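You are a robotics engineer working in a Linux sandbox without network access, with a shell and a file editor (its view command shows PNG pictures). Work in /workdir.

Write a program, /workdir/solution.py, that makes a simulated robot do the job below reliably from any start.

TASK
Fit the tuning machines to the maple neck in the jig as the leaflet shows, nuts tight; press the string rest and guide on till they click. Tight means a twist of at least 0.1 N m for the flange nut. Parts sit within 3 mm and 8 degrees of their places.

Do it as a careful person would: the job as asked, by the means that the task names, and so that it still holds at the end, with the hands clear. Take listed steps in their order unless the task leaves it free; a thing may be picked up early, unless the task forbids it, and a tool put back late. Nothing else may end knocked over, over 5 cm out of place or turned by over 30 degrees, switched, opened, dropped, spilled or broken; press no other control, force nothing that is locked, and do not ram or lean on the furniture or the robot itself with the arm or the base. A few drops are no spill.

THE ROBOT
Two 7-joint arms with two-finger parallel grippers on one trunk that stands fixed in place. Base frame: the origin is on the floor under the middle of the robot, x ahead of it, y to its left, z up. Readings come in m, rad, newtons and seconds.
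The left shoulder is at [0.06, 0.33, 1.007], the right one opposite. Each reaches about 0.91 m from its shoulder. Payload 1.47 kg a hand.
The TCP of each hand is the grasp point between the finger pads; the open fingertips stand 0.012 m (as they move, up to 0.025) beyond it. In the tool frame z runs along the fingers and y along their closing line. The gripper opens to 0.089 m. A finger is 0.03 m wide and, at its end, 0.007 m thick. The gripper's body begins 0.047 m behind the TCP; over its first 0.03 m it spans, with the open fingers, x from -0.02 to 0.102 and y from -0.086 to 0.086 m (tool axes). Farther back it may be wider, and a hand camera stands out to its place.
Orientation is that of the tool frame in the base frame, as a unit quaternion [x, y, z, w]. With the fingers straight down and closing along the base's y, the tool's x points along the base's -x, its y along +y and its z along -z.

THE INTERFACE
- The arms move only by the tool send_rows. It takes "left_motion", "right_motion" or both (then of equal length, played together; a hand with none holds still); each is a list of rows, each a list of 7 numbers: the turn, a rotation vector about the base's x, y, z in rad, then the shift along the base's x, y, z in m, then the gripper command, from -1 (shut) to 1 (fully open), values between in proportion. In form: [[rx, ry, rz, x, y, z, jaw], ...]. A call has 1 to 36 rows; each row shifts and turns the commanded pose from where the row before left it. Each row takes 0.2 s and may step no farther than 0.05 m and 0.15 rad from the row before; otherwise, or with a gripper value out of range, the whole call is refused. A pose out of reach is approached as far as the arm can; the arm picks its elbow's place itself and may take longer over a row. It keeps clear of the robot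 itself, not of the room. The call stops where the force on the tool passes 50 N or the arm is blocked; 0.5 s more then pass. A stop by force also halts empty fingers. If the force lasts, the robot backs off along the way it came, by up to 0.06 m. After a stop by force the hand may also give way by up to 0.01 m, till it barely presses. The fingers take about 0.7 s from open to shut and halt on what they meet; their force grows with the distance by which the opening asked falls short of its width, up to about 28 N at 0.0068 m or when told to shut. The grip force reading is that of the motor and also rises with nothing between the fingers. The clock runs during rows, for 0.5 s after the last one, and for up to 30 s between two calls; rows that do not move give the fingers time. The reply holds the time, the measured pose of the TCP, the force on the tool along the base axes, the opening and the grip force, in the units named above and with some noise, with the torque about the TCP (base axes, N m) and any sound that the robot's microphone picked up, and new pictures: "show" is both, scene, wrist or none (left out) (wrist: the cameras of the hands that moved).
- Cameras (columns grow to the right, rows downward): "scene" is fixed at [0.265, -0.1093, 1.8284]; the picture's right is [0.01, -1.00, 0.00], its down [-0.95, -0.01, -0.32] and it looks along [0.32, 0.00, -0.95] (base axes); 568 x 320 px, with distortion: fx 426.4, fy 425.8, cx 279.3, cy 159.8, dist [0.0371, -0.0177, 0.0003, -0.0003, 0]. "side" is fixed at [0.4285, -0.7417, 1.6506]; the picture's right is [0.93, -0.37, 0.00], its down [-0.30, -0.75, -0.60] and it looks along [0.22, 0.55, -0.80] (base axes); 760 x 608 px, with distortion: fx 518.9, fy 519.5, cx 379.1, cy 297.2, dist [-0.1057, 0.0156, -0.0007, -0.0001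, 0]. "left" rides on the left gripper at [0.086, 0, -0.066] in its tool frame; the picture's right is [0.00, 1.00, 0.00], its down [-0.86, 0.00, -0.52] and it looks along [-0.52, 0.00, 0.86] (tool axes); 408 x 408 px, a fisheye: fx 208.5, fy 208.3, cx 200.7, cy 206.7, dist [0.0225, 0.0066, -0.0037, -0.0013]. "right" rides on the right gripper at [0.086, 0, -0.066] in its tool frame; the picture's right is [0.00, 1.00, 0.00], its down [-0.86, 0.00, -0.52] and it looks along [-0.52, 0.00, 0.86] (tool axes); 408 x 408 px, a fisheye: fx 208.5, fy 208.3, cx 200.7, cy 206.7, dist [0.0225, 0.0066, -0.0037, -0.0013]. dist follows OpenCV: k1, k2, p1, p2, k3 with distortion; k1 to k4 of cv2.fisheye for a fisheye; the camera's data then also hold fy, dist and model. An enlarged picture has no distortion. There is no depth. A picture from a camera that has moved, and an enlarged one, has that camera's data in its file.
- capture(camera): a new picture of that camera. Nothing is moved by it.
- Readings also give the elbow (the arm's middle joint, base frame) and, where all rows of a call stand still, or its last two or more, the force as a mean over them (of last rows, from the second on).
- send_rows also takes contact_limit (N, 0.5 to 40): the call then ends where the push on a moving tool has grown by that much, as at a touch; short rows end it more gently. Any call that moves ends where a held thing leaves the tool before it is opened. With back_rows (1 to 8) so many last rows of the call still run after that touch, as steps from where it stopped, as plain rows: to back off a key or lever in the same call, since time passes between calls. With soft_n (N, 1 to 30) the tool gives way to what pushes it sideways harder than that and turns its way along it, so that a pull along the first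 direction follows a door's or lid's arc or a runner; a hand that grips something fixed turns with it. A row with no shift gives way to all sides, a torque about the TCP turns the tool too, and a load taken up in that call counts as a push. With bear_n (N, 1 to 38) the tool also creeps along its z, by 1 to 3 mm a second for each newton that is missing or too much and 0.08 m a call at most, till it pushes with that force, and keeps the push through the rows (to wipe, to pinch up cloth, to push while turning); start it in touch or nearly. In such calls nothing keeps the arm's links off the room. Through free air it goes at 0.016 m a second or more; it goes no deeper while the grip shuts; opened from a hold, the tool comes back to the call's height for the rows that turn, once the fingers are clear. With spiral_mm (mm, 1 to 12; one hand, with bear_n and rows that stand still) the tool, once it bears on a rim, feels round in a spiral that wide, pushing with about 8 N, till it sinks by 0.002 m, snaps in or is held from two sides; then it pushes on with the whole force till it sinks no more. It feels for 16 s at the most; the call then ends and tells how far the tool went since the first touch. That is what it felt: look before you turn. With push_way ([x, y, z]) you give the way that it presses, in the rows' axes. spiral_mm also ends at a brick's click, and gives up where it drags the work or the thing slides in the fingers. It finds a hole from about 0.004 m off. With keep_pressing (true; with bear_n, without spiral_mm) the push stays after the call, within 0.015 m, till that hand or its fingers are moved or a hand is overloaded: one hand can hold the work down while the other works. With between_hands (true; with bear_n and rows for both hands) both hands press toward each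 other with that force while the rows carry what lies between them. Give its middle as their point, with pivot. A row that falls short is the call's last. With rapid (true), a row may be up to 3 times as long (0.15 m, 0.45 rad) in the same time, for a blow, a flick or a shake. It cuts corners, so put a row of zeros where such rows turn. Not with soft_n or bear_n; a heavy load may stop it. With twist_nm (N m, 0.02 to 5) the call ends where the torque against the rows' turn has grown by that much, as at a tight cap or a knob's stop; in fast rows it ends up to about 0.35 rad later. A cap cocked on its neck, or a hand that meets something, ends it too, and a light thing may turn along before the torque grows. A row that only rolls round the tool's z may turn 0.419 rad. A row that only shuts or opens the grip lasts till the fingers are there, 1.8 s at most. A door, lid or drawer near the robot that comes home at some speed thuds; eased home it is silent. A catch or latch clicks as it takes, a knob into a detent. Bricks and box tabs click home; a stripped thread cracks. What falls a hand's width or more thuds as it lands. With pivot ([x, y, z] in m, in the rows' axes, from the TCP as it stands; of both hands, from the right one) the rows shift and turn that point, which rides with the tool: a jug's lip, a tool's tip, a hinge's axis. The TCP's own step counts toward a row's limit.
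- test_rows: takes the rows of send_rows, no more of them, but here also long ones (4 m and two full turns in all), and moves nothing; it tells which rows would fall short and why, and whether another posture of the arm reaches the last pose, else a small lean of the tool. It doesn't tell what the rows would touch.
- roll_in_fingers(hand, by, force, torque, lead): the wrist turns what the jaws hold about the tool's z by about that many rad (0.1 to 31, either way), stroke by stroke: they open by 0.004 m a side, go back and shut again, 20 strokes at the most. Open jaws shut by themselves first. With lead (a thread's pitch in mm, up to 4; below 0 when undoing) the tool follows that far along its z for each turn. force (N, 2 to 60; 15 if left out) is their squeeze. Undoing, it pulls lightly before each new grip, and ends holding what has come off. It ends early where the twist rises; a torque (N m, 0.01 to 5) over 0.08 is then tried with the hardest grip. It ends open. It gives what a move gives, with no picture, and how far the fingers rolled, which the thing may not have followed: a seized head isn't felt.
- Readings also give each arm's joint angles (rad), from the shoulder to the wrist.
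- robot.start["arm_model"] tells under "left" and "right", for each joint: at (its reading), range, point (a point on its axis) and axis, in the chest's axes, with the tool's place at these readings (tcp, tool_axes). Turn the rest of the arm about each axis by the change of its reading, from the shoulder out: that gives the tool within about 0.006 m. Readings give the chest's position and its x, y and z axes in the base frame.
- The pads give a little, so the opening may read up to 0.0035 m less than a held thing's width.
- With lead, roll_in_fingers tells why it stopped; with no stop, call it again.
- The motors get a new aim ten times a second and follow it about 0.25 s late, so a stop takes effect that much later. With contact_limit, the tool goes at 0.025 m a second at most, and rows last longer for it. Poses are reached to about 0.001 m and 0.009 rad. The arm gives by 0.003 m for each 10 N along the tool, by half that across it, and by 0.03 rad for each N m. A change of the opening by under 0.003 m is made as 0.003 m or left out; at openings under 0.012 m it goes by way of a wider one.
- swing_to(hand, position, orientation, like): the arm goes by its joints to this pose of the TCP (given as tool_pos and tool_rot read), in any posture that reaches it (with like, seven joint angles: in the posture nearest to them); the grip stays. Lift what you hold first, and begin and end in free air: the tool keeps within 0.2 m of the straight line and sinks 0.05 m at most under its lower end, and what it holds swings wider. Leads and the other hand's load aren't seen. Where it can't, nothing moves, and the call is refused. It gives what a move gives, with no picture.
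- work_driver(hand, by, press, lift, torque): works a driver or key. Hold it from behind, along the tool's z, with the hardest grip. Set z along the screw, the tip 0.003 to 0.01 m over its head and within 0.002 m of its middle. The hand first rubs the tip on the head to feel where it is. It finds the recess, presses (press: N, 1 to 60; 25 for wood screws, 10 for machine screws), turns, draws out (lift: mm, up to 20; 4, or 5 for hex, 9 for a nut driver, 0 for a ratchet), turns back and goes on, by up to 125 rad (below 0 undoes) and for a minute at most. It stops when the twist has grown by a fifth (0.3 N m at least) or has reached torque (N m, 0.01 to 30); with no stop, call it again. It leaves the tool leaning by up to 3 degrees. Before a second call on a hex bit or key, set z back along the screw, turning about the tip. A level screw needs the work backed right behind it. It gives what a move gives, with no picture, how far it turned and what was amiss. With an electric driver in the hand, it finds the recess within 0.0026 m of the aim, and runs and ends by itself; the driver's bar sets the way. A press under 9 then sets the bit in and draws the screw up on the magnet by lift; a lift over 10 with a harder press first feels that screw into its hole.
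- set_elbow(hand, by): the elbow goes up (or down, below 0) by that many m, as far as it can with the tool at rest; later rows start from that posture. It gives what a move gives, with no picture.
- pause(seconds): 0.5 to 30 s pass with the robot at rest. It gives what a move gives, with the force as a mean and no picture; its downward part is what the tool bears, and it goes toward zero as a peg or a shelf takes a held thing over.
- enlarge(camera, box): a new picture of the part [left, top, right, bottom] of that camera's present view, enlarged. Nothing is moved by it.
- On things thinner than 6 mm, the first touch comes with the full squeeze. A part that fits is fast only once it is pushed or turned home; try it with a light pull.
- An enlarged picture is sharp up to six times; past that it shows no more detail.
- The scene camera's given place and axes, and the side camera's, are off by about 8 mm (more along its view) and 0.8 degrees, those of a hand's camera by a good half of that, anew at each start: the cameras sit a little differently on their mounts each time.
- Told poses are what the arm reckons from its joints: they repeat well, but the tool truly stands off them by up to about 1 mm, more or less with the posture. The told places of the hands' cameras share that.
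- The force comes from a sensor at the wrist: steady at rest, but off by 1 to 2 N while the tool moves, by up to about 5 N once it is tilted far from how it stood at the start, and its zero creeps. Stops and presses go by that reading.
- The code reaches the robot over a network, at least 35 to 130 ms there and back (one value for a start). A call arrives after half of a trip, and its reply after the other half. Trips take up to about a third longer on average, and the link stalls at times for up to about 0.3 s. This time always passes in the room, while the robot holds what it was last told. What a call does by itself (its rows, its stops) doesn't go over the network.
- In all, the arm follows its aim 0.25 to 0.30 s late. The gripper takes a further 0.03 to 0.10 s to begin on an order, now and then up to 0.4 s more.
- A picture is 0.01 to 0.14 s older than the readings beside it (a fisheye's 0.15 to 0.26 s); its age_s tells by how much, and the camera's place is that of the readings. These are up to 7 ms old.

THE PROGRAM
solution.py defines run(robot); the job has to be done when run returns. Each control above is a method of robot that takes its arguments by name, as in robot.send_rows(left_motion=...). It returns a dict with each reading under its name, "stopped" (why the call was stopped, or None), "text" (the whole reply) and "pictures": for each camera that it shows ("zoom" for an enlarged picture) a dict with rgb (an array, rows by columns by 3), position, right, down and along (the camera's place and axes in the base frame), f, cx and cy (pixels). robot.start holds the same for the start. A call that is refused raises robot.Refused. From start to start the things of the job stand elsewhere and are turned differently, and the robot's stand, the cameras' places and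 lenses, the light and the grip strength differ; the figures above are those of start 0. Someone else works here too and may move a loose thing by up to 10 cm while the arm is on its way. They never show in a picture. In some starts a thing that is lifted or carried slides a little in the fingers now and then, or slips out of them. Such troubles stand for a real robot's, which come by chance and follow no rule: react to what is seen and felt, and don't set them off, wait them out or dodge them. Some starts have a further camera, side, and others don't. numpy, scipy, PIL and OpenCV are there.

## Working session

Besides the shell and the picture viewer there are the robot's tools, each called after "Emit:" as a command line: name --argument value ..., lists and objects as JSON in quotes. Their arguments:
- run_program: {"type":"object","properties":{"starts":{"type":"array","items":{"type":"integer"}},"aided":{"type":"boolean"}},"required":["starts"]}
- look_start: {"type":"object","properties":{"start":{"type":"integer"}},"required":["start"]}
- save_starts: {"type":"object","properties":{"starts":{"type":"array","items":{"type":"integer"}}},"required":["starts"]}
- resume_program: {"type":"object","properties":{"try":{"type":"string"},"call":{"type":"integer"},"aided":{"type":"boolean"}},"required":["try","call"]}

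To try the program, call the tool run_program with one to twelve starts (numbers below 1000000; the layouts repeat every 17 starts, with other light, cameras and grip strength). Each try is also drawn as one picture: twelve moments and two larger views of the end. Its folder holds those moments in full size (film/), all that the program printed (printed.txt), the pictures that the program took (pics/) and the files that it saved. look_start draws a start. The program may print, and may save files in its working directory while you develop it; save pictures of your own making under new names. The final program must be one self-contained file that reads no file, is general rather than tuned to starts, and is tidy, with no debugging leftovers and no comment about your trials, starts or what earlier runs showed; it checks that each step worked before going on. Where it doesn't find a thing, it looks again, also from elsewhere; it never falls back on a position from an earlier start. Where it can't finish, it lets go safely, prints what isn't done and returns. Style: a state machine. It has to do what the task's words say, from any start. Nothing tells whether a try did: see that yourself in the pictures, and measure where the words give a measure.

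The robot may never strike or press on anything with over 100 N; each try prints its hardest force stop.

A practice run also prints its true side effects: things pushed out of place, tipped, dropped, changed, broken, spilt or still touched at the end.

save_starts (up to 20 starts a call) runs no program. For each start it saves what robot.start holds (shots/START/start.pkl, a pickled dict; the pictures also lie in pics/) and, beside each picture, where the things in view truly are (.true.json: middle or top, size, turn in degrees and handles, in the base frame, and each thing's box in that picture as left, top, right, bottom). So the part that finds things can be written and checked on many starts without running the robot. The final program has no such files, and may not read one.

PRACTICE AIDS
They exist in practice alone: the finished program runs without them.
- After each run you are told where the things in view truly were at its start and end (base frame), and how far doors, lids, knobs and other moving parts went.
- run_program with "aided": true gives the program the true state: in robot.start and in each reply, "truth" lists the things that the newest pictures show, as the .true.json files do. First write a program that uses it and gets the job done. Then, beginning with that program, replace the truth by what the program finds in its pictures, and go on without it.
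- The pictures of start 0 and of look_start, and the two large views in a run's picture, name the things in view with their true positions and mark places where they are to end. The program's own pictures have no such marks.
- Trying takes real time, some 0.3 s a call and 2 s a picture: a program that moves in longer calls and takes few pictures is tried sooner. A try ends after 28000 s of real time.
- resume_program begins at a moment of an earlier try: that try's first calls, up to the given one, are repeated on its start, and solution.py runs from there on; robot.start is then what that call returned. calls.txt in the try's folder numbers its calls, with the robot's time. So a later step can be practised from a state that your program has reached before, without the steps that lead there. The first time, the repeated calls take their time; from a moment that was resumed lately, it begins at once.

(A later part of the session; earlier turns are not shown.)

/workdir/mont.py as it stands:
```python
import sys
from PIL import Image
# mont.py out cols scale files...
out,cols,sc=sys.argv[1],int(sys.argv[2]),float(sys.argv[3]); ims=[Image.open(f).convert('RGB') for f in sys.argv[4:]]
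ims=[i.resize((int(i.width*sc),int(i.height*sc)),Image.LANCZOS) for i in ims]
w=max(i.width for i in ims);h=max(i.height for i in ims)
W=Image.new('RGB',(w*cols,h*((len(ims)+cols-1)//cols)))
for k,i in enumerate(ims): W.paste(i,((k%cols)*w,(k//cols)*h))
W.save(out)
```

Emit:
run_program --starts '[34,35,36,37,38,40,41,42,43,46,49,50]'

```text
start 34: the program ran to its end; ended at 94 s after 50 calls; force stops 0; side effects: none; picture: runs/032_start34/film.png
truly, at the start (base frame, m): tuning machine middle [0.752, 0.276, 0.781], turned -84.0 degrees; tuning machine middle [0.752, 0.205, 0.781], turned -98.0 degrees; tuning machine middle [0.752, 0.139, 0.781], turned -87.0 degrees; tuning machine middle [0.669, 0.271, 0.781], turned -165.0 degrees; tuning machine middle [0.682, 0.189, 0.781], turned -81.0 degrees; tuning machine middle [0.666, 0.127, 0.781], turned 145.0 degrees; maple neck middle [0.587, -0.273, 0.784], turned -90.0 degrees; flange nut middle [0.613, 0.29, 0.763], turned -90.0 degrees; flange nut middle [0.613, 0.244, 0.763], turned -73.0 degrees; flange nut middle [0.613, 0.198, 0.763], turned -56.0 degrees; flange nut middle [0.567, 0.27, 0.763], turned -39.0 degrees; flange nut middle [0.554, 0.227, 0.763], turned 79.0 degrees; flange nut middle [0.587, 0.153, 0.763], turned -38.0 degrees; bone string rest middle [0.531, 0.172, 0.762], turned 152.0 degrees; string guide middle [0.596, 0.111, 0.765], turned -173.0 degrees
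truly, at the end (base frame, m): tuning machine middle [0.752, 0.276, 0.781], turned -84.0 degrees; tuning machine middle [0.752, 0.205, 0.781], turned -98.0 degrees; tuning machine middle [0.752, 0.139, 0.781], turned -87.0 degrees; tuning machine middle [0.669, 0.271, 0.781], turned -165.0 degrees; tuning machine middle [0.682, 0.189, 0.781], turned -81.0 degrees; tuning machine middle [0.666, 0.127, 0.781], turned 145.0 degrees; maple neck middle [0.587, -0.273, 0.784], turned -90.0 degrees; flange nut middle [0.613, 0.29, 0.763], turned -90.0 degrees; flange nut middle [0.613, 0.244, 0.763], turned -73.0 degrees; flange nut middle [0.613, 0.198, 0.763], turned -56.0 degrees; flange nut middle [0.567, 0.27, 0.763], turned -39.0 degrees; flange nut middle [0.554, 0.227, 0.763], turned 79.0 degrees; flange nut middle [0.587, 0.153, 0.763], turned -38.0 degrees; bone string rest middle [0.531, 0.172, 0.762], turned 152.0 degrees; string guide middle [0.596, 0.111, 0.765], turned -173.0 degrees; neck jig middle [0.72, -0.27, 0.776], turned -90.0 degrees
  48 v9 calibrated left [-3.06  3.09 -3.02] miss 0.14 n 6 <[587.5, -39.7, 784.8] yaw -0.1 tilt 0.0> error -10.74
  85 v15 calibrated right [ 2.78 -1.67 -7.18] miss 0.10 n 6 <[586.6, -40.2, 784.3] yaw -0.1 tilt 0.0> error 2.23
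  88 v19 tiles <[665.2, -139.8, 758.8] yaw -0.1 tilt 0.0>
  91 v20 jig <[720.3, -39.8, 773.3] yaw -0.1 tilt 0.0> -0.11 0.70 <[720.4, -39.9, 774.6] yaw -0.1 tilt 0.0>
  94 v20 elbow 0.38

start 35: the program ran to its end; ended at 103 s after 63 calls; force stops 0; side effects: none; picture: runs/032_start35/film.png
truly, at the start (base frame, m): tuning machine middle [0.412, 0.19, 0.781], turned -19.0 degrees; tuning machine middle [0.561, 0.222, 0.781], turned 150.0 degrees; tuning machine middle [0.564, 0.291, 0.781], turned -6.0 degrees; tuning machine middle [0.482, 0.254, 0.781], turned -94.0 degrees; tuning machine middle [0.479, 0.215, 0.781], turned 87.0 degrees; tuning machine middle [0.488, 0.092, 0.781], turned 27.0 degrees; maple neck middle [0.387, -0.273, 0.784], turned -90.0 degrees; flange nut middle [0.514, 0.328, 0.758], turned 52.0 degrees; flange nut middle [0.5, 0.157, 0.763], turned -139.0 degrees; flange nut middle [0.42, 0.14, 0.763], turned 13.0 degrees; flange nut middle [0.4, 0.283, 0.763], turned 82.0 degrees; flange nut middle [0.351, 0.245, 0.763], turned -124.0 degrees; flange nut middle [0.343, 0.181, 0.763], turned 176.0 degrees; bone string rest middle [0.333, 0.129, 0.762], turned 174.0 degrees; string guide middle [0.387, 0.132, 0.765], turned -90.0 degrees; neck kit board middle [0.465, -0.14, 0.76], turned -90.0 degrees
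truly, at the end (base frame, m): tuning machine middle [0.412, 0.19, 0.781], turned -19.0 degrees; tuning machine middle [0.561, 0.222, 0.781], turned 150.0 degrees; tuning machine middle [0.564, 0.291, 0.781], turned -6.0 degrees; tuning machine middle [0.482, 0.254, 0.781], turned -94.0 degrees; tuning machine middle [0.479, 0.215, 0.781], turned 87.0 degrees; tuning machine middle [0.488, 0.092, 0.781], turned 27.0 degrees; maple neck middle [0.387, -0.273, 0.784], turned -90.0 degrees; flange nut middle [0.514, 0.328, 0.758], turned 52.0 degrees; flange nut middle [0.5, 0.157, 0.763], turned -139.0 degrees; flange nut middle [0.42, 0.14, 0.763], turned 13.0 degrees; flange nut middle [0.4, 0.283, 0.763], turned 82.0 degrees; flange nut middle [0.351, 0.245, 0.763], turned -124.0 degrees; flange nut middle [0.343, 0.181, 0.763], turned 176.0 degrees; bone string rest middle [0.333, 0.129, 0.762], turned 174.0 degrees; string guide middle [0.387, 0.132, 0.765], turned -90.0 degrees; neck jig middle [0.52, -0.27, 0.776], turned -90.0 degrees
  51 v9 calibrated left [ 1.56 -2.48 -1.92] miss 0.08 n 6 <[387.3, -39.7, 784.8] yaw 0.0 tilt 0.0> error 1.66
  94 v15 calibrated right [-3.51 -3.81  3.13] miss 0.11 n 6 <[386.5, -39.7, 784.8] yaw 0.1 tilt 0.0> error -9.28
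  97 v19 tiles <[465.4, -139.7, 758.8] yaw 0.0 tilt 0.0>
 100 v20 jig <[520.4, -39.8, 773.8] yaw -0.0 tilt 0.0> -0.01 0.90 <[520.4, -39.8, 774.0] yaw -0.0 tilt 0.0>
 103 v20 elbow 0.36

start 36: the program ran to its end; ended at 102 s after 61 calls; force stops 0; side effects: none; picture: runs/032_start36/film.png
truly, at the start (base frame, m): tuning machine middle [0.552, 0.377, 0.781], turned -84.0 degrees; tuning machine middle [0.553, 0.326, 0.781], turned 3.0 degrees; tuning machine middle [0.552, 0.24, 0.781], turned -87.0 degrees; tuning machine middle [0.478, 0.361, 0.781], turned 22.0 degrees; tuning machine middle [0.491, 0.257, 0.781], turned 23.0 degrees; tuning machine middle [0.508, 0.185, 0.781], turned 108.0 degrees; maple neck middle [0.387, -0.173, 0.784], turned -90.0 degrees; flange nut middle [0.363, 0.414, 0.763], turned -3.0 degrees; flange nut middle [0.413, 0.344, 0.763], turned -73.0 degrees; flange nut middle [0.413, 0.298, 0.763], turned -56.0 degrees; flange nut middle [0.367, 0.37, 0.763], turned -39.0 degrees; flange nut middle [0.367, 0.324, 0.763], turned -22.0 degrees; flange nut middle [0.348, 0.265, 0.763], turned -25.0 degrees; bone string rest middle [0.417, 0.225, 0.762], turned 36.0 degrees; string guide middle [0.555, 0.19, 0.765], turned 4.0 degrees; neck kit board middle [0.465, -0.04, 0.76], turned -90.0 degrees
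truly, at the end (base frame, m): tuning machine middle [0.552, 0.377, 0.781], turned -84.0 degrees; tuning machine middle [0.553, 0.326, 0.781], turned 3.0 degrees; tuning machine middle [0.552, 0.24, 0.781], turned -87.0 degrees; tuning machine middle [0.478, 0.361, 0.781], turned 22.0 degrees; tuning machine middle [0.491, 0.257, 0.781], turned 23.0 degrees; tuning machine middle [0.508, 0.185, 0.781], turned 108.0 degrees; maple neck middle [0.387, -0.173, 0.784], turned -90.0 degrees; flange nut middle [0.363, 0.414, 0.763], turned -3.0 degrees; flange nut middle [0.413, 0.344, 0.763], turned -73.0 degrees; flange nut middle [0.413, 0.298, 0.763], turned -56.0 degrees; flange nut middle [0.367, 0.37, 0.763], turned -39.0 degrees; flange nut middle [0.367, 0.324, 0.763], turned -22.0 degrees; flange nut middle [0.348, 0.265, 0.763], turned -25.0 degrees; bone string rest middle [0.417, 0.225, 0.762], turned 36.0 degrees; string guide middle [0.555, 0.19, 0.765], turned 4.0 degrees; neck jig middle [0.52, -0.17, 0.776], turned -90.0 degrees
  52 v9 calibrated left [-6.58  0.08  6.77] miss 0.12 n 6 <[387.0, 60.2, 784.8] yaw 0.0 tilt 0.0> error -4.52
  93 v15 calibrated right [2.43 5.16 5.26] miss 0.12 n 6 <[386.7, 59.6, 784.7] yaw -0.1 tilt 0.0> error -3.78
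  96 v19 tiles <[465.0, -39.8, 758.8] yaw 0.0 tilt 0.0>
  99 v20 jig <[520.0, 60.2, 773.7] yaw 0.0 tilt 0.0> 0.05 0.67 <[520.1, 60.1, 775.1] yaw 0.0 tilt 0.0>
 102 v20 elbow 0.33

start 37: the program ran to its end; ended at 95 s after 55 calls; force stops 1, the hardest at 50 N; side effects: none; picture: runs/032_start37/film.png
truly, at the start (base frame, m): tuning machine middle [0.683, 0.275, 0.781], turned -156.0 degrees; tuning machine middle [0.628, 0.206, 0.781], turned -101.0 degrees; tuning machine middle [0.652, 0.14, 0.781], turned -87.0 degrees; tuning machine middle [0.535, 0.274, 0.781], turned -98.0 degrees; tuning machine middle [0.574, 0.182, 0.781], turned -168.0 degrees; tuning machine middle [0.543, 0.11, 0.781], turned -159.0 degrees; maple neck middle [0.487, -0.273, 0.784], turned -90.0 degrees; flange nut middle [0.598, 0.306, 0.763], turned 44.0 degrees; flange nut middle [0.448, 0.171, 0.763], turned 134.0 degrees; flange nut middle [0.529, 0.205, 0.763], turned -112.0 degrees; flange nut middle [0.607, 0.252, 0.763], turned 169.0 degrees; flange nut middle [0.483, 0.272, 0.763], turned -143.0 degrees; flange nut middle [0.515, 0.158, 0.763], turned -173.0 degrees; bone string rest middle [0.462, 0.08, 0.762], turned 58.0 degrees; string guide middle [0.679, 0.071, 0.765], turned 130.0 degrees; neck kit board middle [0.565, -0.14, 0.76], turned -90.0 degrees
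truly, at the end (base frame, m): tuning machine middle [0.683, 0.275, 0.781], turned -156.0 degrees; tuning machine middle [0.628, 0.206, 0.781], turned -101.0 degrees; tuning machine middle [0.652, 0.14, 0.781], turned -87.0 degrees; tuning machine middle [0.535, 0.274, 0.781], turned -98.0 degrees; tuning machine middle [0.574, 0.182, 0.781], turned -168.0 degrees; tuning machine middle [0.543, 0.11, 0.781], turned -159.0 degrees; maple neck middle [0.487, -0.273, 0.784], turned -90.0 degrees; flange nut middle [0.598, 0.306, 0.763], turned 44.0 degrees; flange nut middle [0.448, 0.171, 0.763], turned 134.0 degrees; flange nut middle [0.529, 0.205, 0.763], turned -112.0 degrees; flange nut middle [0.607, 0.252, 0.763], turned 169.0 degrees; flange nut middle [0.483, 0.272, 0.763], turned -143.0 degrees; flange nut middle [0.515, 0.158, 0.763], turned -173.0 degrees; bone string rest middle [0.462, 0.08, 0.762], turned 58.0 degrees; string guide middle [0.679, 0.071, 0.765], turned 130.0 degrees; neck jig middle [0.62, -0.27, 0.776], turned -90.0 degrees
  48 v9 calibrated left [-6.01 -0.92  4.8 ] miss 0.12 n 6 <[487.2, -39.5, 784.5] yaw -0.1 tilt 0.0> error -2.32
  86 v15 calibrated right [ 0.85 -2.02 -0.41] miss 0.15 n 6 <[486.4, -40.2, 784.8] yaw -0.2 tilt 0.0> error -1.07
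  89 v19 tiles <[565.0, -139.6, 758.5] yaw -0.1 tilt 0.0>
  92 v20 jig <[620.4, -39.5, 773.8] yaw -0.1 tilt 0.0> -0.10 0.90 <[620.4, -39.5, 774.0] yaw -0.1 tilt 0.0>
  95 v20 elbow 0.37

start 38: the program ran to its end; ended at 105 s after 63 calls; force stops 0; side effects: none; picture: runs/032_start38/film.png
truly, at the start (base frame, m): tuning machine middle [0.552, 0.326, 0.781], turned -84.0 degrees; tuning machine middle [0.552, 0.255, 0.781], turned -98.0 degrees; tuning machine middle [0.567, 0.192, 0.781], turned 122.0 degrees; tuning machine middle [0.486, 0.314, 0.781], turned 115.0 degrees; tuning machine middle [0.482, 0.239, 0.781], turned -81.0 degrees; tuning machine middle [0.448, 0.179, 0.781], turned 31.0 degrees; maple neck middle [0.387, -0.223, 0.784], turned -90.0 degrees; flange nut middle [0.331, 0.35, 0.763], turned 151.0 degrees; flange nut middle [0.413, 0.294, 0.763], turned -73.0 degrees; flange nut middle [0.413, 0.248, 0.763], turned -56.0 degrees; flange nut middle [0.357, 0.314, 0.763], turned 54.0 degrees; flange nut middle [0.367, 0.274, 0.763], turned -22.0 degrees; flange nut middle [0.367, 0.228, 0.763], turned -5.0 degrees; bone string rest middle [0.352, 0.125, 0.762], turned 9.0 degrees; string guide middle [0.505, 0.184, 0.765], turned 20.0 degrees; neck kit board middle [0.465, -0.09, 0.76], turned -90.0 degrees
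truly, at the end (base frame, m): tuning machine middle [0.552, 0.326, 0.781], turned -84.0 degrees; tuning machine middle [0.552, 0.255, 0.781], turned -98.0 degrees; tuning machine middle [0.567, 0.192, 0.781], turned 122.0 degrees; tuning machine middle [0.486, 0.314, 0.781], turned 115.0 degrees; tuning machine middle [0.482, 0.239, 0.781], turned -81.0 degrees; tuning machine middle [0.448, 0.179, 0.781], turned 31.0 degrees; maple neck middle [0.387, -0.223, 0.784], turned -90.0 degrees; flange nut middle [0.331, 0.35, 0.763], turned 151.0 degrees; flange nut middle [0.413, 0.294, 0.763], turned -73.0 degrees; flange nut middle [0.413, 0.248, 0.763], turned -56.0 degrees; flange nut middle [0.357, 0.314, 0.763], turned 54.0 degrees; flange nut middle [0.367, 0.274, 0.763], turned -22.0 degrees; flange nut middle [0.367, 0.228, 0.763], turned -5.0 degrees; bone string rest middle [0.352, 0.125, 0.762], turned 9.0 degrees; string guide middle [0.505, 0.184, 0.765], turned 20.0 degrees; neck jig middle [0.52, -0.22, 0.776], turned -90.0 degrees
  53 v9 calibrated left [-4.37 -2.71  0.23] miss 0.10 n 6 <[387.1, 9.8, 785.1] yaw 0.1 tilt 0.0> error 1.37
  95 v15 calibrated right [-7.2  -3.12  0.33] miss 0.15 n 6 <[386.9, 10.1, 785.1] yaw 0.1 tilt 0.0> error 0.26
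  98 v19 tiles <[465.2, -90.1, 759.1] yaw 0.1 tilt 0.0>
 102 v20 jig <[520.2, 9.9, 774.1] yaw 0.1 tilt 0.0> 0.07 0.79 <[520.2, 9.8, 775.1] yaw 0.1 tilt 0.0>
 105 v20 elbow 0.37

start 40: the program ran to its end; ended at 93 s after 51 calls; force stops 0; side effects: none; picture: runs/032_start40/film.png
truly, at the start (base frame, m): tuning machine middle [0.735, 0.366, 0.781], turned -35.0 degrees; tuning machine middle [0.704, 0.304, 0.781], turned -48.0 degrees; tuning machine middle [0.732, 0.253, 0.781], turned -88.0 degrees; tuning machine middle [0.632, 0.354, 0.781], turned -94.0 degrees; tuning machine middle [0.621, 0.281, 0.781], turned 30.0 degrees; tuning machine middle [0.734, 0.183, 0.781], turned -80.0 degrees; maple neck middle [0.537, -0.173, 0.784], turned -90.0 degrees; flange nut middle [0.473, 0.282, 0.759], turned 43.0 degrees; flange nut middle [0.563, 0.344, 0.763], turned -73.0 degrees; flange nut middle [0.569, 0.26, 0.763], turned -30.0 degrees; flange nut middle [0.517, 0.37, 0.763], turned -39.0 degrees; flange nut middle [0.517, 0.324, 0.763], turned -22.0 degrees; flange nut middle [0.517, 0.242, 0.763], turned -35.0 degrees; bone string rest middle [0.54, 0.188, 0.765], turned -90.0 degrees; string guide middle [0.653, 0.219, 0.765], turned 74.0 degrees; neck kit board middle [0.615, -0.04, 0.76], turned -90.0 degrees
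truly, at the end (base frame, m): tuning machine middle [0.735, 0.366, 0.781], turned -35.0 degrees; tuning machine middle [0.704, 0.304, 0.781], turned -48.0 degrees; tuning machine middle [0.732, 0.253, 0.781], turned -88.0 degrees; tuning machine middle [0.632, 0.354, 0.781], turned -94.0 degrees; tuning machine middle [0.621, 0.281, 0.781], turned 30.0 degrees; tuning machine middle [0.734, 0.183, 0.781], turned -80.0 degrees; maple neck middle [0.537, -0.173, 0.784], turned -90.0 degrees; flange nut middle [0.473, 0.282, 0.759], turned 43.0 degrees; flange nut middle [0.563, 0.344, 0.763], turned -73.0 degrees; flange nut middle [0.569, 0.26, 0.763], turned -30.0 degrees; flange nut middle [0.517, 0.37, 0.763], turned -39.0 degrees; flange nut middle [0.517, 0.324, 0.763], turned -22.0 degrees; flange nut middle [0.517, 0.242, 0.763], turned -35.0 degrees; bone string rest middle [0.54, 0.188, 0.765], turned -90.0 degrees; string guide middle [0.653, 0.219, 0.765], turned 74.0 degrees; neck jig middle [0.67, -0.17, 0.776], turned -90.0 degrees
   3 v2 ELBOW [-0.0019, 0.421, 1.283] <[501.5, -144.4, 1029.3] yaw -65.3 tilt 179.7>
   5 v2 ELBOW [-0.0019, 0.421, 1.283] <[545.3, -222.9, 1024.6] yaw -130.9 tilt 179.9>
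   8 v2 ELBOW [-0.0019, 0.421, 1.283] <[578.2, -282.1, 1020.0] yaw -180.0 tilt 180.0>
  48 v9 calibrated left [-1.22  3.91 10.34] miss 0.08 n 6 <[537.1, 59.6, 785.3] yaw -0.2 tilt 0.0> error -13.59
  84 v15 calibrated right [-3.62 -6.31 -3.66] miss 0.20 n 6 <[536.4, 60.0, 785.4] yaw 0.1 tilt 0.0> error 0.01
  87 v19 tiles <[614.8, -40.6, 759.3] yaw -0.2 tilt 0.0>
  90 v20 jig <[670.0, 59.7, 774.4] yaw -0.1 tilt 0.0> -0.13 0.91 <[670.0, 59.7, 774.8] yaw -0.1 tilt 0.0>
  93 v20 elbow 0.42

start 41: the program ran to its end; ended at 95 s after 55 calls; force stops 0; side effects: none; picture: runs/032_start41/film.png
truly, at the start (base frame, m): tuning machine middle [0.652, 0.276, 0.781], turned -84.0 degrees; tuning machine middle [0.675, 0.231, 0.781], turned -110.0 degrees; tuning machine middle [0.652, 0.14, 0.781], turned -87.0 degrees; tuning machine middle [0.585, 0.255, 0.781], turned 173.0 degrees; tuning machine middle [0.61, 0.19, 0.781], turned 103.0 degrees; tuning machine middle [0.55, 0.079, 0.781], turned -68.0 degrees; maple neck middle [0.487, -0.273, 0.784], turned -90.0 degrees; flange nut middle [0.519, 0.311, 0.763], turned 86.0 degrees; flange nut middle [0.548, 0.209, 0.763], turned -176.0 degrees; flange nut middle [0.513, 0.198, 0.763], turned -56.0 degrees; flange nut middle [0.467, 0.27, 0.763], turned -39.0 degrees; flange nut middle [0.467, 0.224, 0.763], turned -22.0 degrees; flange nut middle [0.467, 0.178, 0.763], turned -5.0 degrees; bone string rest middle [0.694, 0.091, 0.762], turned 35.0 degrees; string guide middle [0.487, 0.11, 0.765], turned 111.0 degrees; neck kit board middle [0.565, -0.14, 0.76], turned -90.0 degrees
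truly, at the end (base frame, m): tuning machine middle [0.652, 0.276, 0.781], turned -84.0 degrees; tuning machine middle [0.675, 0.231, 0.781], turned -110.0 degrees; tuning machine middle [0.652, 0.14, 0.781], turned -87.0 degrees; tuning machine middle [0.585, 0.255, 0.781], turned 173.0 degrees; tuning machine middle [0.61, 0.19, 0.781], turned 103.0 degrees; tuning machine middle [0.55, 0.079, 0.781], turned -68.0 degrees; maple neck middle [0.487, -0.273, 0.784], turned -90.0 degrees; flange nut middle [0.519, 0.311, 0.763], turned 86.0 degrees; flange nut middle [0.548, 0.209, 0.763], turned -176.0 degrees; flange nut middle [0.513, 0.198, 0.763], turned -56.0 degrees; flange nut middle [0.467, 0.27, 0.763], turned -39.0 degrees; flange nut middle [0.467, 0.224, 0.763], turned -22.0 degrees; flange nut middle [0.467, 0.178, 0.763], turned -5.0 degrees; bone string rest middle [0.694, 0.091, 0.762], turned 35.0 degrees; string guide middle [0.487, 0.11, 0.765], turned 111.0 degrees; neck jig middle [0.62, -0.27, 0.776], turned -90.0 degrees
  48 v9 calibrated left [ 2.45 -1.07  1.6 ] miss 0.06 n 6 <[486.8, -40.3, 784.9] yaw -0.1 tilt 0.0> error -2.59
  86 v15 calibrated right [-2.29  2.07  3.71] miss 0.09 n 6 <[486.9, -40.6, 785.0] yaw -0.2 tilt 0.0> error -2.98
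  89 v19 tiles <[564.6, -140.4, 758.9] yaw -0.1 tilt 0.0>
  92 v20 jig <[619.7, -40.3, 774.0] yaw -0.1 tilt 0.0> -0.09 0.88 <[619.7, -40.3, 774.4] yaw -0.1 tilt 0.0>
  94 v20 elbow 0.36

start 42: the program ran to its end; ended at 96 s after 55 calls; force stops 0; side effects: none; picture: runs/032_start42/film.png
truly, at the start (base frame, m): tuning machine middle [0.647, 0.276, 0.781], turned 125.0 degrees; tuning machine middle [0.652, 0.217, 0.781], turned 63.0 degrees; tuning machine middle [0.642, 0.142, 0.781], turned 45.0 degrees; tuning machine middle [0.582, 0.254, 0.781], turned -94.0 degrees; tuning machine middle [0.584, 0.135, 0.781], turned -176.0 degrees; tuning machine middle [0.533, 0.129, 0.781], turned 128.0 degrees; maple neck middle [0.487, -0.273, 0.784], turned -90.0 degrees; flange nut middle [0.45, 0.317, 0.763], turned -153.0 degrees; flange nut middle [0.531, 0.18, 0.763], turned -91.0 degrees; flange nut middle [0.485, 0.178, 0.763], turned 52.0 degrees; flange nut middle [0.467, 0.27, 0.763], turned -39.0 degrees; flange nut middle [0.467, 0.224, 0.763], turned -22.0 degrees; flange nut middle [0.448, 0.167, 0.763], turned 125.0 degrees; bone string rest middle [0.435, 0.124, 0.762], turned 136.0 degrees; string guide middle [0.618, 0.069, 0.765], turned -72.0 degrees; neck kit board middle [0.565, -0.14, 0.76], turned -90.0 degrees
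truly, at the end (base frame, m): tuning machine middle [0.647, 0.276, 0.781], turned 125.0 degrees; tuning machine middle [0.652, 0.217, 0.781], turned 63.0 degrees; tuning machine middle [0.642, 0.142, 0.781], turned 45.0 degrees; tuning machine middle [0.582, 0.254, 0.781], turned -94.0 degrees; tuning machine middle [0.584, 0.135, 0.781], turned -176.0 degrees; tuning machine middle [0.533, 0.129, 0.781], turned 128.0 degrees; maple neck middle [0.487, -0.273, 0.784], turned -90.0 degrees; flange nut middle [0.45, 0.317, 0.763], turned -153.0 degrees; flange nut middle [0.531, 0.18, 0.763], turned -91.0 degrees; flange nut middle [0.485, 0.178, 0.763], turned 52.0 degrees; flange nut middle [0.467, 0.27, 0.763], turned -39.0 degrees; flange nut middle [0.467, 0.224, 0.763], turned -22.0 degrees; flange nut middle [0.448, 0.167, 0.763], turned 125.0 degrees; bone string rest middle [0.435, 0.124, 0.762], turned 136.0 degrees; string guide middle [0.618, 0.069, 0.765], turned -72.0 degrees; neck jig middle [0.62, -0.27, 0.776], turned -90.0 degrees
  48 v9 calibrated left [0.33 0.68 1.37] miss 0.16 n 6 <[487.3, -40.4, 784.6] yaw 0.2 tilt 0.0> error 0.66
  87 v15 calibrated right [-0.73  4.58  2.79] miss 0.12 n 6 <[487.4, -40.1, 785.5] yaw -0.1 tilt 0.0> error -0.01
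  90 v19 tiles <[565.6, -140.2, 758.6] yaw 0.2 tilt 0.0>
  93 v20 jig <[620.5, -40.4, 774.5] yaw 0.2 tilt 0.0> 0.19 0.84 <[620.5, -40.4, 774.8] yaw 0.2 tilt 0.0>
  96 v20 elbow 0.36

start 43: the program ran to its end; ended at 92 s after 50 calls; force stops 0; side effects: none; picture: runs/032_start43/film.png
truly, at the start (base frame, m): tuning machine middle [0.689, 0.322, 0.781], turned -8.0 degrees; tuning machine middle [0.725, 0.255, 0.781], turned -56.0 degrees; tuning machine middle [0.702, 0.189, 0.781], turned -87.0 degrees; tuning machine middle [0.632, 0.304, 0.781], turned -94.0 degrees; tuning machine middle [0.626, 0.242, 0.781], turned 10.0 degrees; tuning machine middle [0.758, 0.136, 0.781], turned -76.0 degrees; maple neck middle [0.537, -0.223, 0.784], turned -90.0 degrees; flange nut middle [0.474, 0.298, 0.759], turned -86.0 degrees; flange nut middle [0.551, 0.322, 0.763], turned -101.0 degrees; flange nut middle [0.563, 0.248, 0.763], turned -56.0 degrees; flange nut middle [0.587, 0.199, 0.763], turned 62.0 degrees; flange nut middle [0.517, 0.274, 0.763], turned -22.0 degrees; flange nut middle [0.5, 0.195, 0.763], turned 28.0 degrees; bone string rest middle [0.54, 0.138, 0.765], turned -90.0 degrees; string guide middle [0.632, 0.116, 0.765], turned -63.0 degrees; neck kit board middle [0.615, -0.09, 0.76], turned -90.0 degrees
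truly, at the end (base frame, m): tuning machine middle [0.689, 0.322, 0.781], turned -8.0 degrees; tuning machine middle [0.725, 0.255, 0.781], turned -56.0 degrees; tuning machine middle [0.702, 0.189, 0.781], turned -87.0 degrees; tuning machine middle [0.632, 0.304, 0.781], turned -94.0 degrees; tuning machine middle [0.626, 0.242, 0.781], turned 10.0 degrees; tuning machine middle [0.758, 0.136, 0.781], turned -76.0 degrees; maple neck middle [0.537, -0.223, 0.784], turned -90.0 degrees; flange nut middle [0.474, 0.298, 0.759], turned -86.0 degrees; flange nut middle [0.551, 0.322, 0.763], turned -101.0 degrees; flange nut middle [0.563, 0.248, 0.763], turned -56.0 degrees; flange nut middle [0.587, 0.199, 0.763], turned 62.0 degrees; flange nut middle [0.517, 0.274, 0.763], turned -22.0 degrees; flange nut middle [0.5, 0.195, 0.763], turned 28.0 degrees; bone string rest middle [0.54, 0.138, 0.765], turned -90.0 degrees; string guide middle [0.632, 0.116, 0.765], turned -63.0 degrees; neck jig middle [0.67, -0.22, 0.776], turned -90.0 degrees
   3 v2 ELBOW [-0.013, 0.4151, 1.2829] <[453.7, -166.8, 1053.8] yaw -65.5 tilt 179.7>
   5 v2 ELBOW [-0.013, 0.4151, 1.2829] <[523.5, -257.3, 1034.3] yaw -130.7 tilt 180.0>
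   8 v2 ELBOW [-0.013, 0.4151, 1.2829] <[574.9, -325.4, 1018.7] yaw -179.5 tilt 179.7>
  46 v9 calibrated left [0.45 2.61 5.7 ] miss 0.15 n 6 <[537.0, 9.8, 784.8] yaw -0.1 tilt 0.0> error -3.47
  83 v15 calibrated right [0.12 0.41 3.97] miss 0.15 n 6 <[537.7, 9.1, 785.4] yaw -0.3 tilt 0.0> error -6.83
  86 v19 tiles <[614.9, -90.3, 758.8] yaw -0.1 tilt 0.0>
  89 v20 jig <[670.1, 9.8, 774.4] yaw -0.0 tilt 0.0> -0.02 0.91 <[670.1, 9.8, 774.4] yaw -0.0 tilt 0.0>
  92 v20 elbow 0.42

start 46: the program ran to its end; ended at 103 s after 61 calls; force stops 0; side effects: none; picture: runs/032_start46/film.png
truly, at the start (base frame, m): tuning machine middle [0.602, 0.326, 0.781], turned -84.0 degrees; tuning machine middle [0.602, 0.255, 0.781], turned -98.0 degrees; tuning machine middle [0.618, 0.202, 0.781], turned -132.0 degrees; tuning machine middle [0.532, 0.304, 0.781], turned -94.0 degrees; tuning machine middle [0.532, 0.239, 0.781], turned -81.0 degrees; tuning machine middle [0.395, 0.133, 0.781], turned 79.0 degrees; maple neck middle [0.437, -0.223, 0.784], turned -90.0 degrees; flange nut middle [0.371, 0.273, 0.758], turned 45.0 degrees; flange nut middle [0.476, 0.204, 0.763], turned -102.0 degrees; flange nut middle [0.459, 0.299, 0.763], turned -149.0 degrees; flange nut middle [0.417, 0.32, 0.763], turned -39.0 degrees; flange nut middle [0.417, 0.274, 0.763], turned -22.0 degrees; flange nut middle [0.438, 0.211, 0.763], turned 90.0 degrees; bone string rest middle [0.53, 0.118, 0.762], turned 70.0 degrees; string guide middle [0.554, 0.162, 0.765], turned -64.0 degrees; neck kit board middle [0.515, -0.09, 0.76], turned -90.0 degrees
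truly, at the end (base frame, m): tuning machine middle [0.602, 0.326, 0.781], turned -84.0 degrees; tuning machine middle [0.602, 0.255, 0.781], turned -98.0 degrees; tuning machine middle [0.618, 0.202, 0.781], turned -132.0 degrees; tuning machine middle [0.532, 0.304, 0.781], turned -94.0 degrees; tuning machine middle [0.532, 0.239, 0.781], turned -81.0 degrees; tuning machine middle [0.395, 0.133, 0.781], turned 79.0 degrees; maple neck middle [0.437, -0.223, 0.784], turned -90.0 degrees; flange nut middle [0.371, 0.273, 0.758], turned 45.0 degrees; flange nut middle [0.476, 0.204, 0.763], turned -102.0 degrees; flange nut middle [0.459, 0.299, 0.763], turned -149.0 degrees; flange nut middle [0.417, 0.32, 0.763], turned -39.0 degrees; flange nut middle [0.417, 0.274, 0.763], turned -22.0 degrees; flange nut middle [0.438, 0.211, 0.763], turned 90.0 degrees; bone string rest middle [0.53, 0.118, 0.762], turned 70.0 degrees; string guide middle [0.554, 0.162, 0.765], turned -64.0 degrees; neck jig middle [0.57, -0.22, 0.776], turned -90.0 degrees
  54 v9 calibrated left [ 4.92 -3.    3.57] miss 0.13 n 6 <[437.8, 9.7, 785.4] yaw 0.0 tilt 0.0> error -6.79
  94 v15 calibrated right [-5.91 -2.68  8.65] miss 0.12 n 6 <[436.9, 9.8, 785.0] yaw -0.1 tilt 0.0> error -0.27
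  97 v19 tiles <[515.8, -90.3, 759.4] yaw 0.0 tilt 0.0>
 100 v20 jig <[570.9, 9.8, 774.0] yaw 0.0 tilt 0.0> 0.02 0.65 <[571.0, 9.8, 775.6] yaw 0.0 tilt 0.0>
 103 v20 elbow 0.34

start 49: the program ran to its end; ended at 93 s after 50 calls; force stops 0; side effects: none; picture: runs/032_start49/film.png
truly, at the start (base frame, m): tuning machine middle [0.702, 0.326, 0.781], turned -84.0 degrees; tuning machine middle [0.702, 0.255, 0.781], turned -98.0 degrees; tuning machine middle [0.702, 0.189, 0.781], turned -87.0 degrees; tuning machine middle [0.632, 0.304, 0.781], turned -94.0 degrees; tuning machine middle [0.632, 0.239, 0.781], turned -81.0 degrees; tuning machine middle [0.648, 0.143, 0.781], turned -83.0 degrees; maple neck middle [0.537, -0.223, 0.784], turned -90.0 degrees; flange nut middle [0.494, 0.38, 0.754], turned -47.0 degrees; flange nut middle [0.573, 0.19, 0.763], turned 51.0 degrees; flange nut middle [0.568, 0.279, 0.763], turned -42.0 degrees; flange nut middle [0.502, 0.216, 0.763], turned 55.0 degrees; flange nut middle [0.517, 0.274, 0.763], turned -22.0 degrees; flange nut middle [0.571, 0.243, 0.763], turned 179.0 degrees; bone string rest middle [0.729, 0.128, 0.762], turned -93.0 degrees; string guide middle [0.554, 0.11, 0.765], turned -1.0 degrees; neck kit board middle [0.615, -0.09, 0.76], turned -90.0 degrees
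truly, at the end (base frame, m): tuning machine middle [0.702, 0.326, 0.781], turned -84.0 degrees; tuning machine middle [0.702, 0.255, 0.781], turned -98.0 degrees; tuning machine middle [0.702, 0.189, 0.781], turned -87.0 degrees; tuning machine middle [0.632, 0.304, 0.781], turned -94.0 degrees; tuning machine middle [0.632, 0.239, 0.781], turned -81.0 degrees; tuning machine middle [0.648, 0.143, 0.781], turned -83.0 degrees; maple neck middle [0.537, -0.223, 0.784], turned -90.0 degrees; flange nut middle [0.494, 0.38, 0.754], turned -47.0 degrees; flange nut middle [0.573, 0.19, 0.763], turned 51.0 degrees; flange nut middle [0.568, 0.279, 0.763], turned -42.0 degrees; flange nut middle [0.502, 0.216, 0.763], turned 55.0 degrees; flange nut middle [0.517, 0.274, 0.763], turned -22.0 degrees; flange nut middle [0.571, 0.243, 0.763], turned 179.0 degrees; bone string rest middle [0.729, 0.128, 0.762], turned -93.0 degrees; string guide middle [0.554, 0.11, 0.765], turned -1.0 degrees; neck jig middle [0.67, -0.22, 0.776], turned -90.0 degrees
   3 v2 ELBOW [0.022, 0.4189, 1.2888] <[455.5, -165.0, 1064.2] yaw -65.7 tilt 179.9>
   5 v2 ELBOW [0.022, 0.4189, 1.2888] <[524.5, -261.4, 1038.2] yaw -130.9 tilt 179.8>
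   8 v2 ELBOW [0.022, 0.4189, 1.2888] <[577.2, -333.5, 1019.2] yaw -179.9 tilt 179.7>
  47 v9 calibrated left [0.35 1.42 7.38] miss 0.13 n 6 <[537.2, 10.8, 785.4] yaw -0.0 tilt 0.0> error -7.71
  84 v15 calibrated right [0.59 0.27 6.71] miss 0.08 n 6 <[537.1, 9.8, 784.9] yaw -0.1 tilt 0.0> error -1.72
  87 v19 tiles <[615.1, -89.3, 759.4] yaw -0.0 tilt 0.0>
  90 v20 jig <[670.2, 10.8, 773.9] yaw -0.0 tilt 0.0> -0.01 0.77 <[670.2, 10.8, 775.0] yaw -0.0 tilt 0.0>
  93 v20 elbow 0.42

start 50: the program ran to its end; ended at 98 s after 56 calls; force stops 0; side effects: none; picture: runs/032_start50/film.png
truly, at the start (base frame, m): tuning machine middle [0.665, 0.386, 0.781], turned 13.0 degrees; tuning machine middle [0.65, 0.333, 0.781], turned -93.0 degrees; tuning machine middle [0.652, 0.24, 0.781], turned -87.0 degrees; tuning machine middle [0.582, 0.354, 0.781], turned -94.0 degrees; tuning machine middle [0.582, 0.289, 0.781], turned -81.0 degrees; tuning machine middle [0.582, 0.217, 0.781], turned -96.0 degrees; maple neck middle [0.487, -0.173, 0.784], turned -90.0 degrees; flange nut middle [0.477, 0.416, 0.763], turned 103.0 degrees; flange nut middle [0.513, 0.344, 0.763], turned -73.0 degrees; flange nut middle [0.471, 0.313, 0.763], turned 84.0 degrees; flange nut middle [0.521, 0.26, 0.763], turned 33.0 degrees; flange nut middle [0.518, 0.384, 0.763], turned 161.0 degrees; flange nut middle [0.467, 0.278, 0.763], turned -5.0 degrees; bone string rest middle [0.49, 0.188, 0.765], turned -90.0 degrees; string guide middle [0.551, 0.168, 0.765], turned 154.0 degrees; neck kit board middle [0.565, -0.04, 0.76], turned -90.0 degrees
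truly, at the end (base frame, m): tuning machine middle [0.665, 0.386, 0.781], turned 13.0 degrees; tuning machine middle [0.65, 0.333, 0.781], turned -93.0 degrees; tuning machine middle [0.652, 0.24, 0.781], turned -87.0 degrees; tuning machine middle [0.582, 0.354, 0.781], turned -94.0 degrees; tuning machine middle [0.582, 0.289, 0.781], turned -81.0 degrees; tuning machine middle [0.582, 0.217, 0.781], turned -96.0 degrees; maple neck middle [0.487, -0.173, 0.784], turned -90.0 degrees; flange nut middle [0.477, 0.416, 0.763], turned 103.0 degrees; flange nut middle [0.513, 0.344, 0.763], turned -73.0 degrees; flange nut middle [0.471, 0.313, 0.763], turned 84.0 degrees; flange nut middle [0.521, 0.26, 0.763], turned 33.0 degrees; flange nut middle [0.518, 0.384, 0.763], turned 161.0 degrees; flange nut middle [0.467, 0.278, 0.763], turned -5.0 degrees; bone string rest middle [0.49, 0.188, 0.765], turned -90.0 degrees; string guide middle [0.551, 0.168, 0.765], turned 154.0 degrees; neck jig middle [0.62, -0.17, 0.776], turned -90.0 degrees
  52 v9 calibrated left [ 1.77 -1.71  4.16] miss 0.09 n 6 <[487.0, 60.0, 785.0] yaw -0.1 tilt 0.0> error -3.47
  89 v15 calibrated right [-7.23  0.13  3.62] miss 0.16 n 6 <[486.9, 60.2, 785.4] yaw 0.1 tilt 0.0> error -2.35
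  92 v19 tiles <[564.8, -40.2, 759.0] yaw -0.1 tilt 0.0>
  95 v20 jig <[620.1, 60.1, 774.4] yaw -0.1 tilt 0.0> -0.10 0.76 <[620.2, 60.1, 775.3] yaw -0.1 tilt 0.0>
  98 v20 elbow 0.35
```

```bash
cd /workdir; cat runs/032_start37/calls.txt | cut -c1-150 | sed -n 18,50p; python3 mont.py /tmp/m.jpg 4 1 runs/032_start{35,41,43}/v0{16,17,18,19}.jpg
```

```text
18 30.2 s enlarge
19 33.9 s send_rows
20 34.0 s enlarge
21 37.7 s send_rows
22 37.7 s enlarge
23 39.6 s send_rows
24 43.6 s send_rows
25 46.0 s send_rows
26 47.8 s send_rows
27 50.6 s send_rows
28 52.8 s send_rows
29 54.9 s send_rows
30 55.0 s enlarge
31 58.6 s send_rows
32 58.6 s enlarge
33 61.2 s send_rows
34 63.0 s send_rows
35 63.0 s enlarge
36 65.5 s send_rows
37 65.5 s enlarge
38 68.0 s send_rows
39 69.8 s send_rows
40 69.8 s enlarge
41 72.2 s send_rows
42 74.0 s send_rows
43 74.1 s enlarge
44 75.9 s send_rows
45 81.7 s send_rows
46 83.8 s send_rows
47 85.6 s send_rows
48 88.6 s send_rows
49 88.6 s enlarge
50 88.7 s enlarge
```

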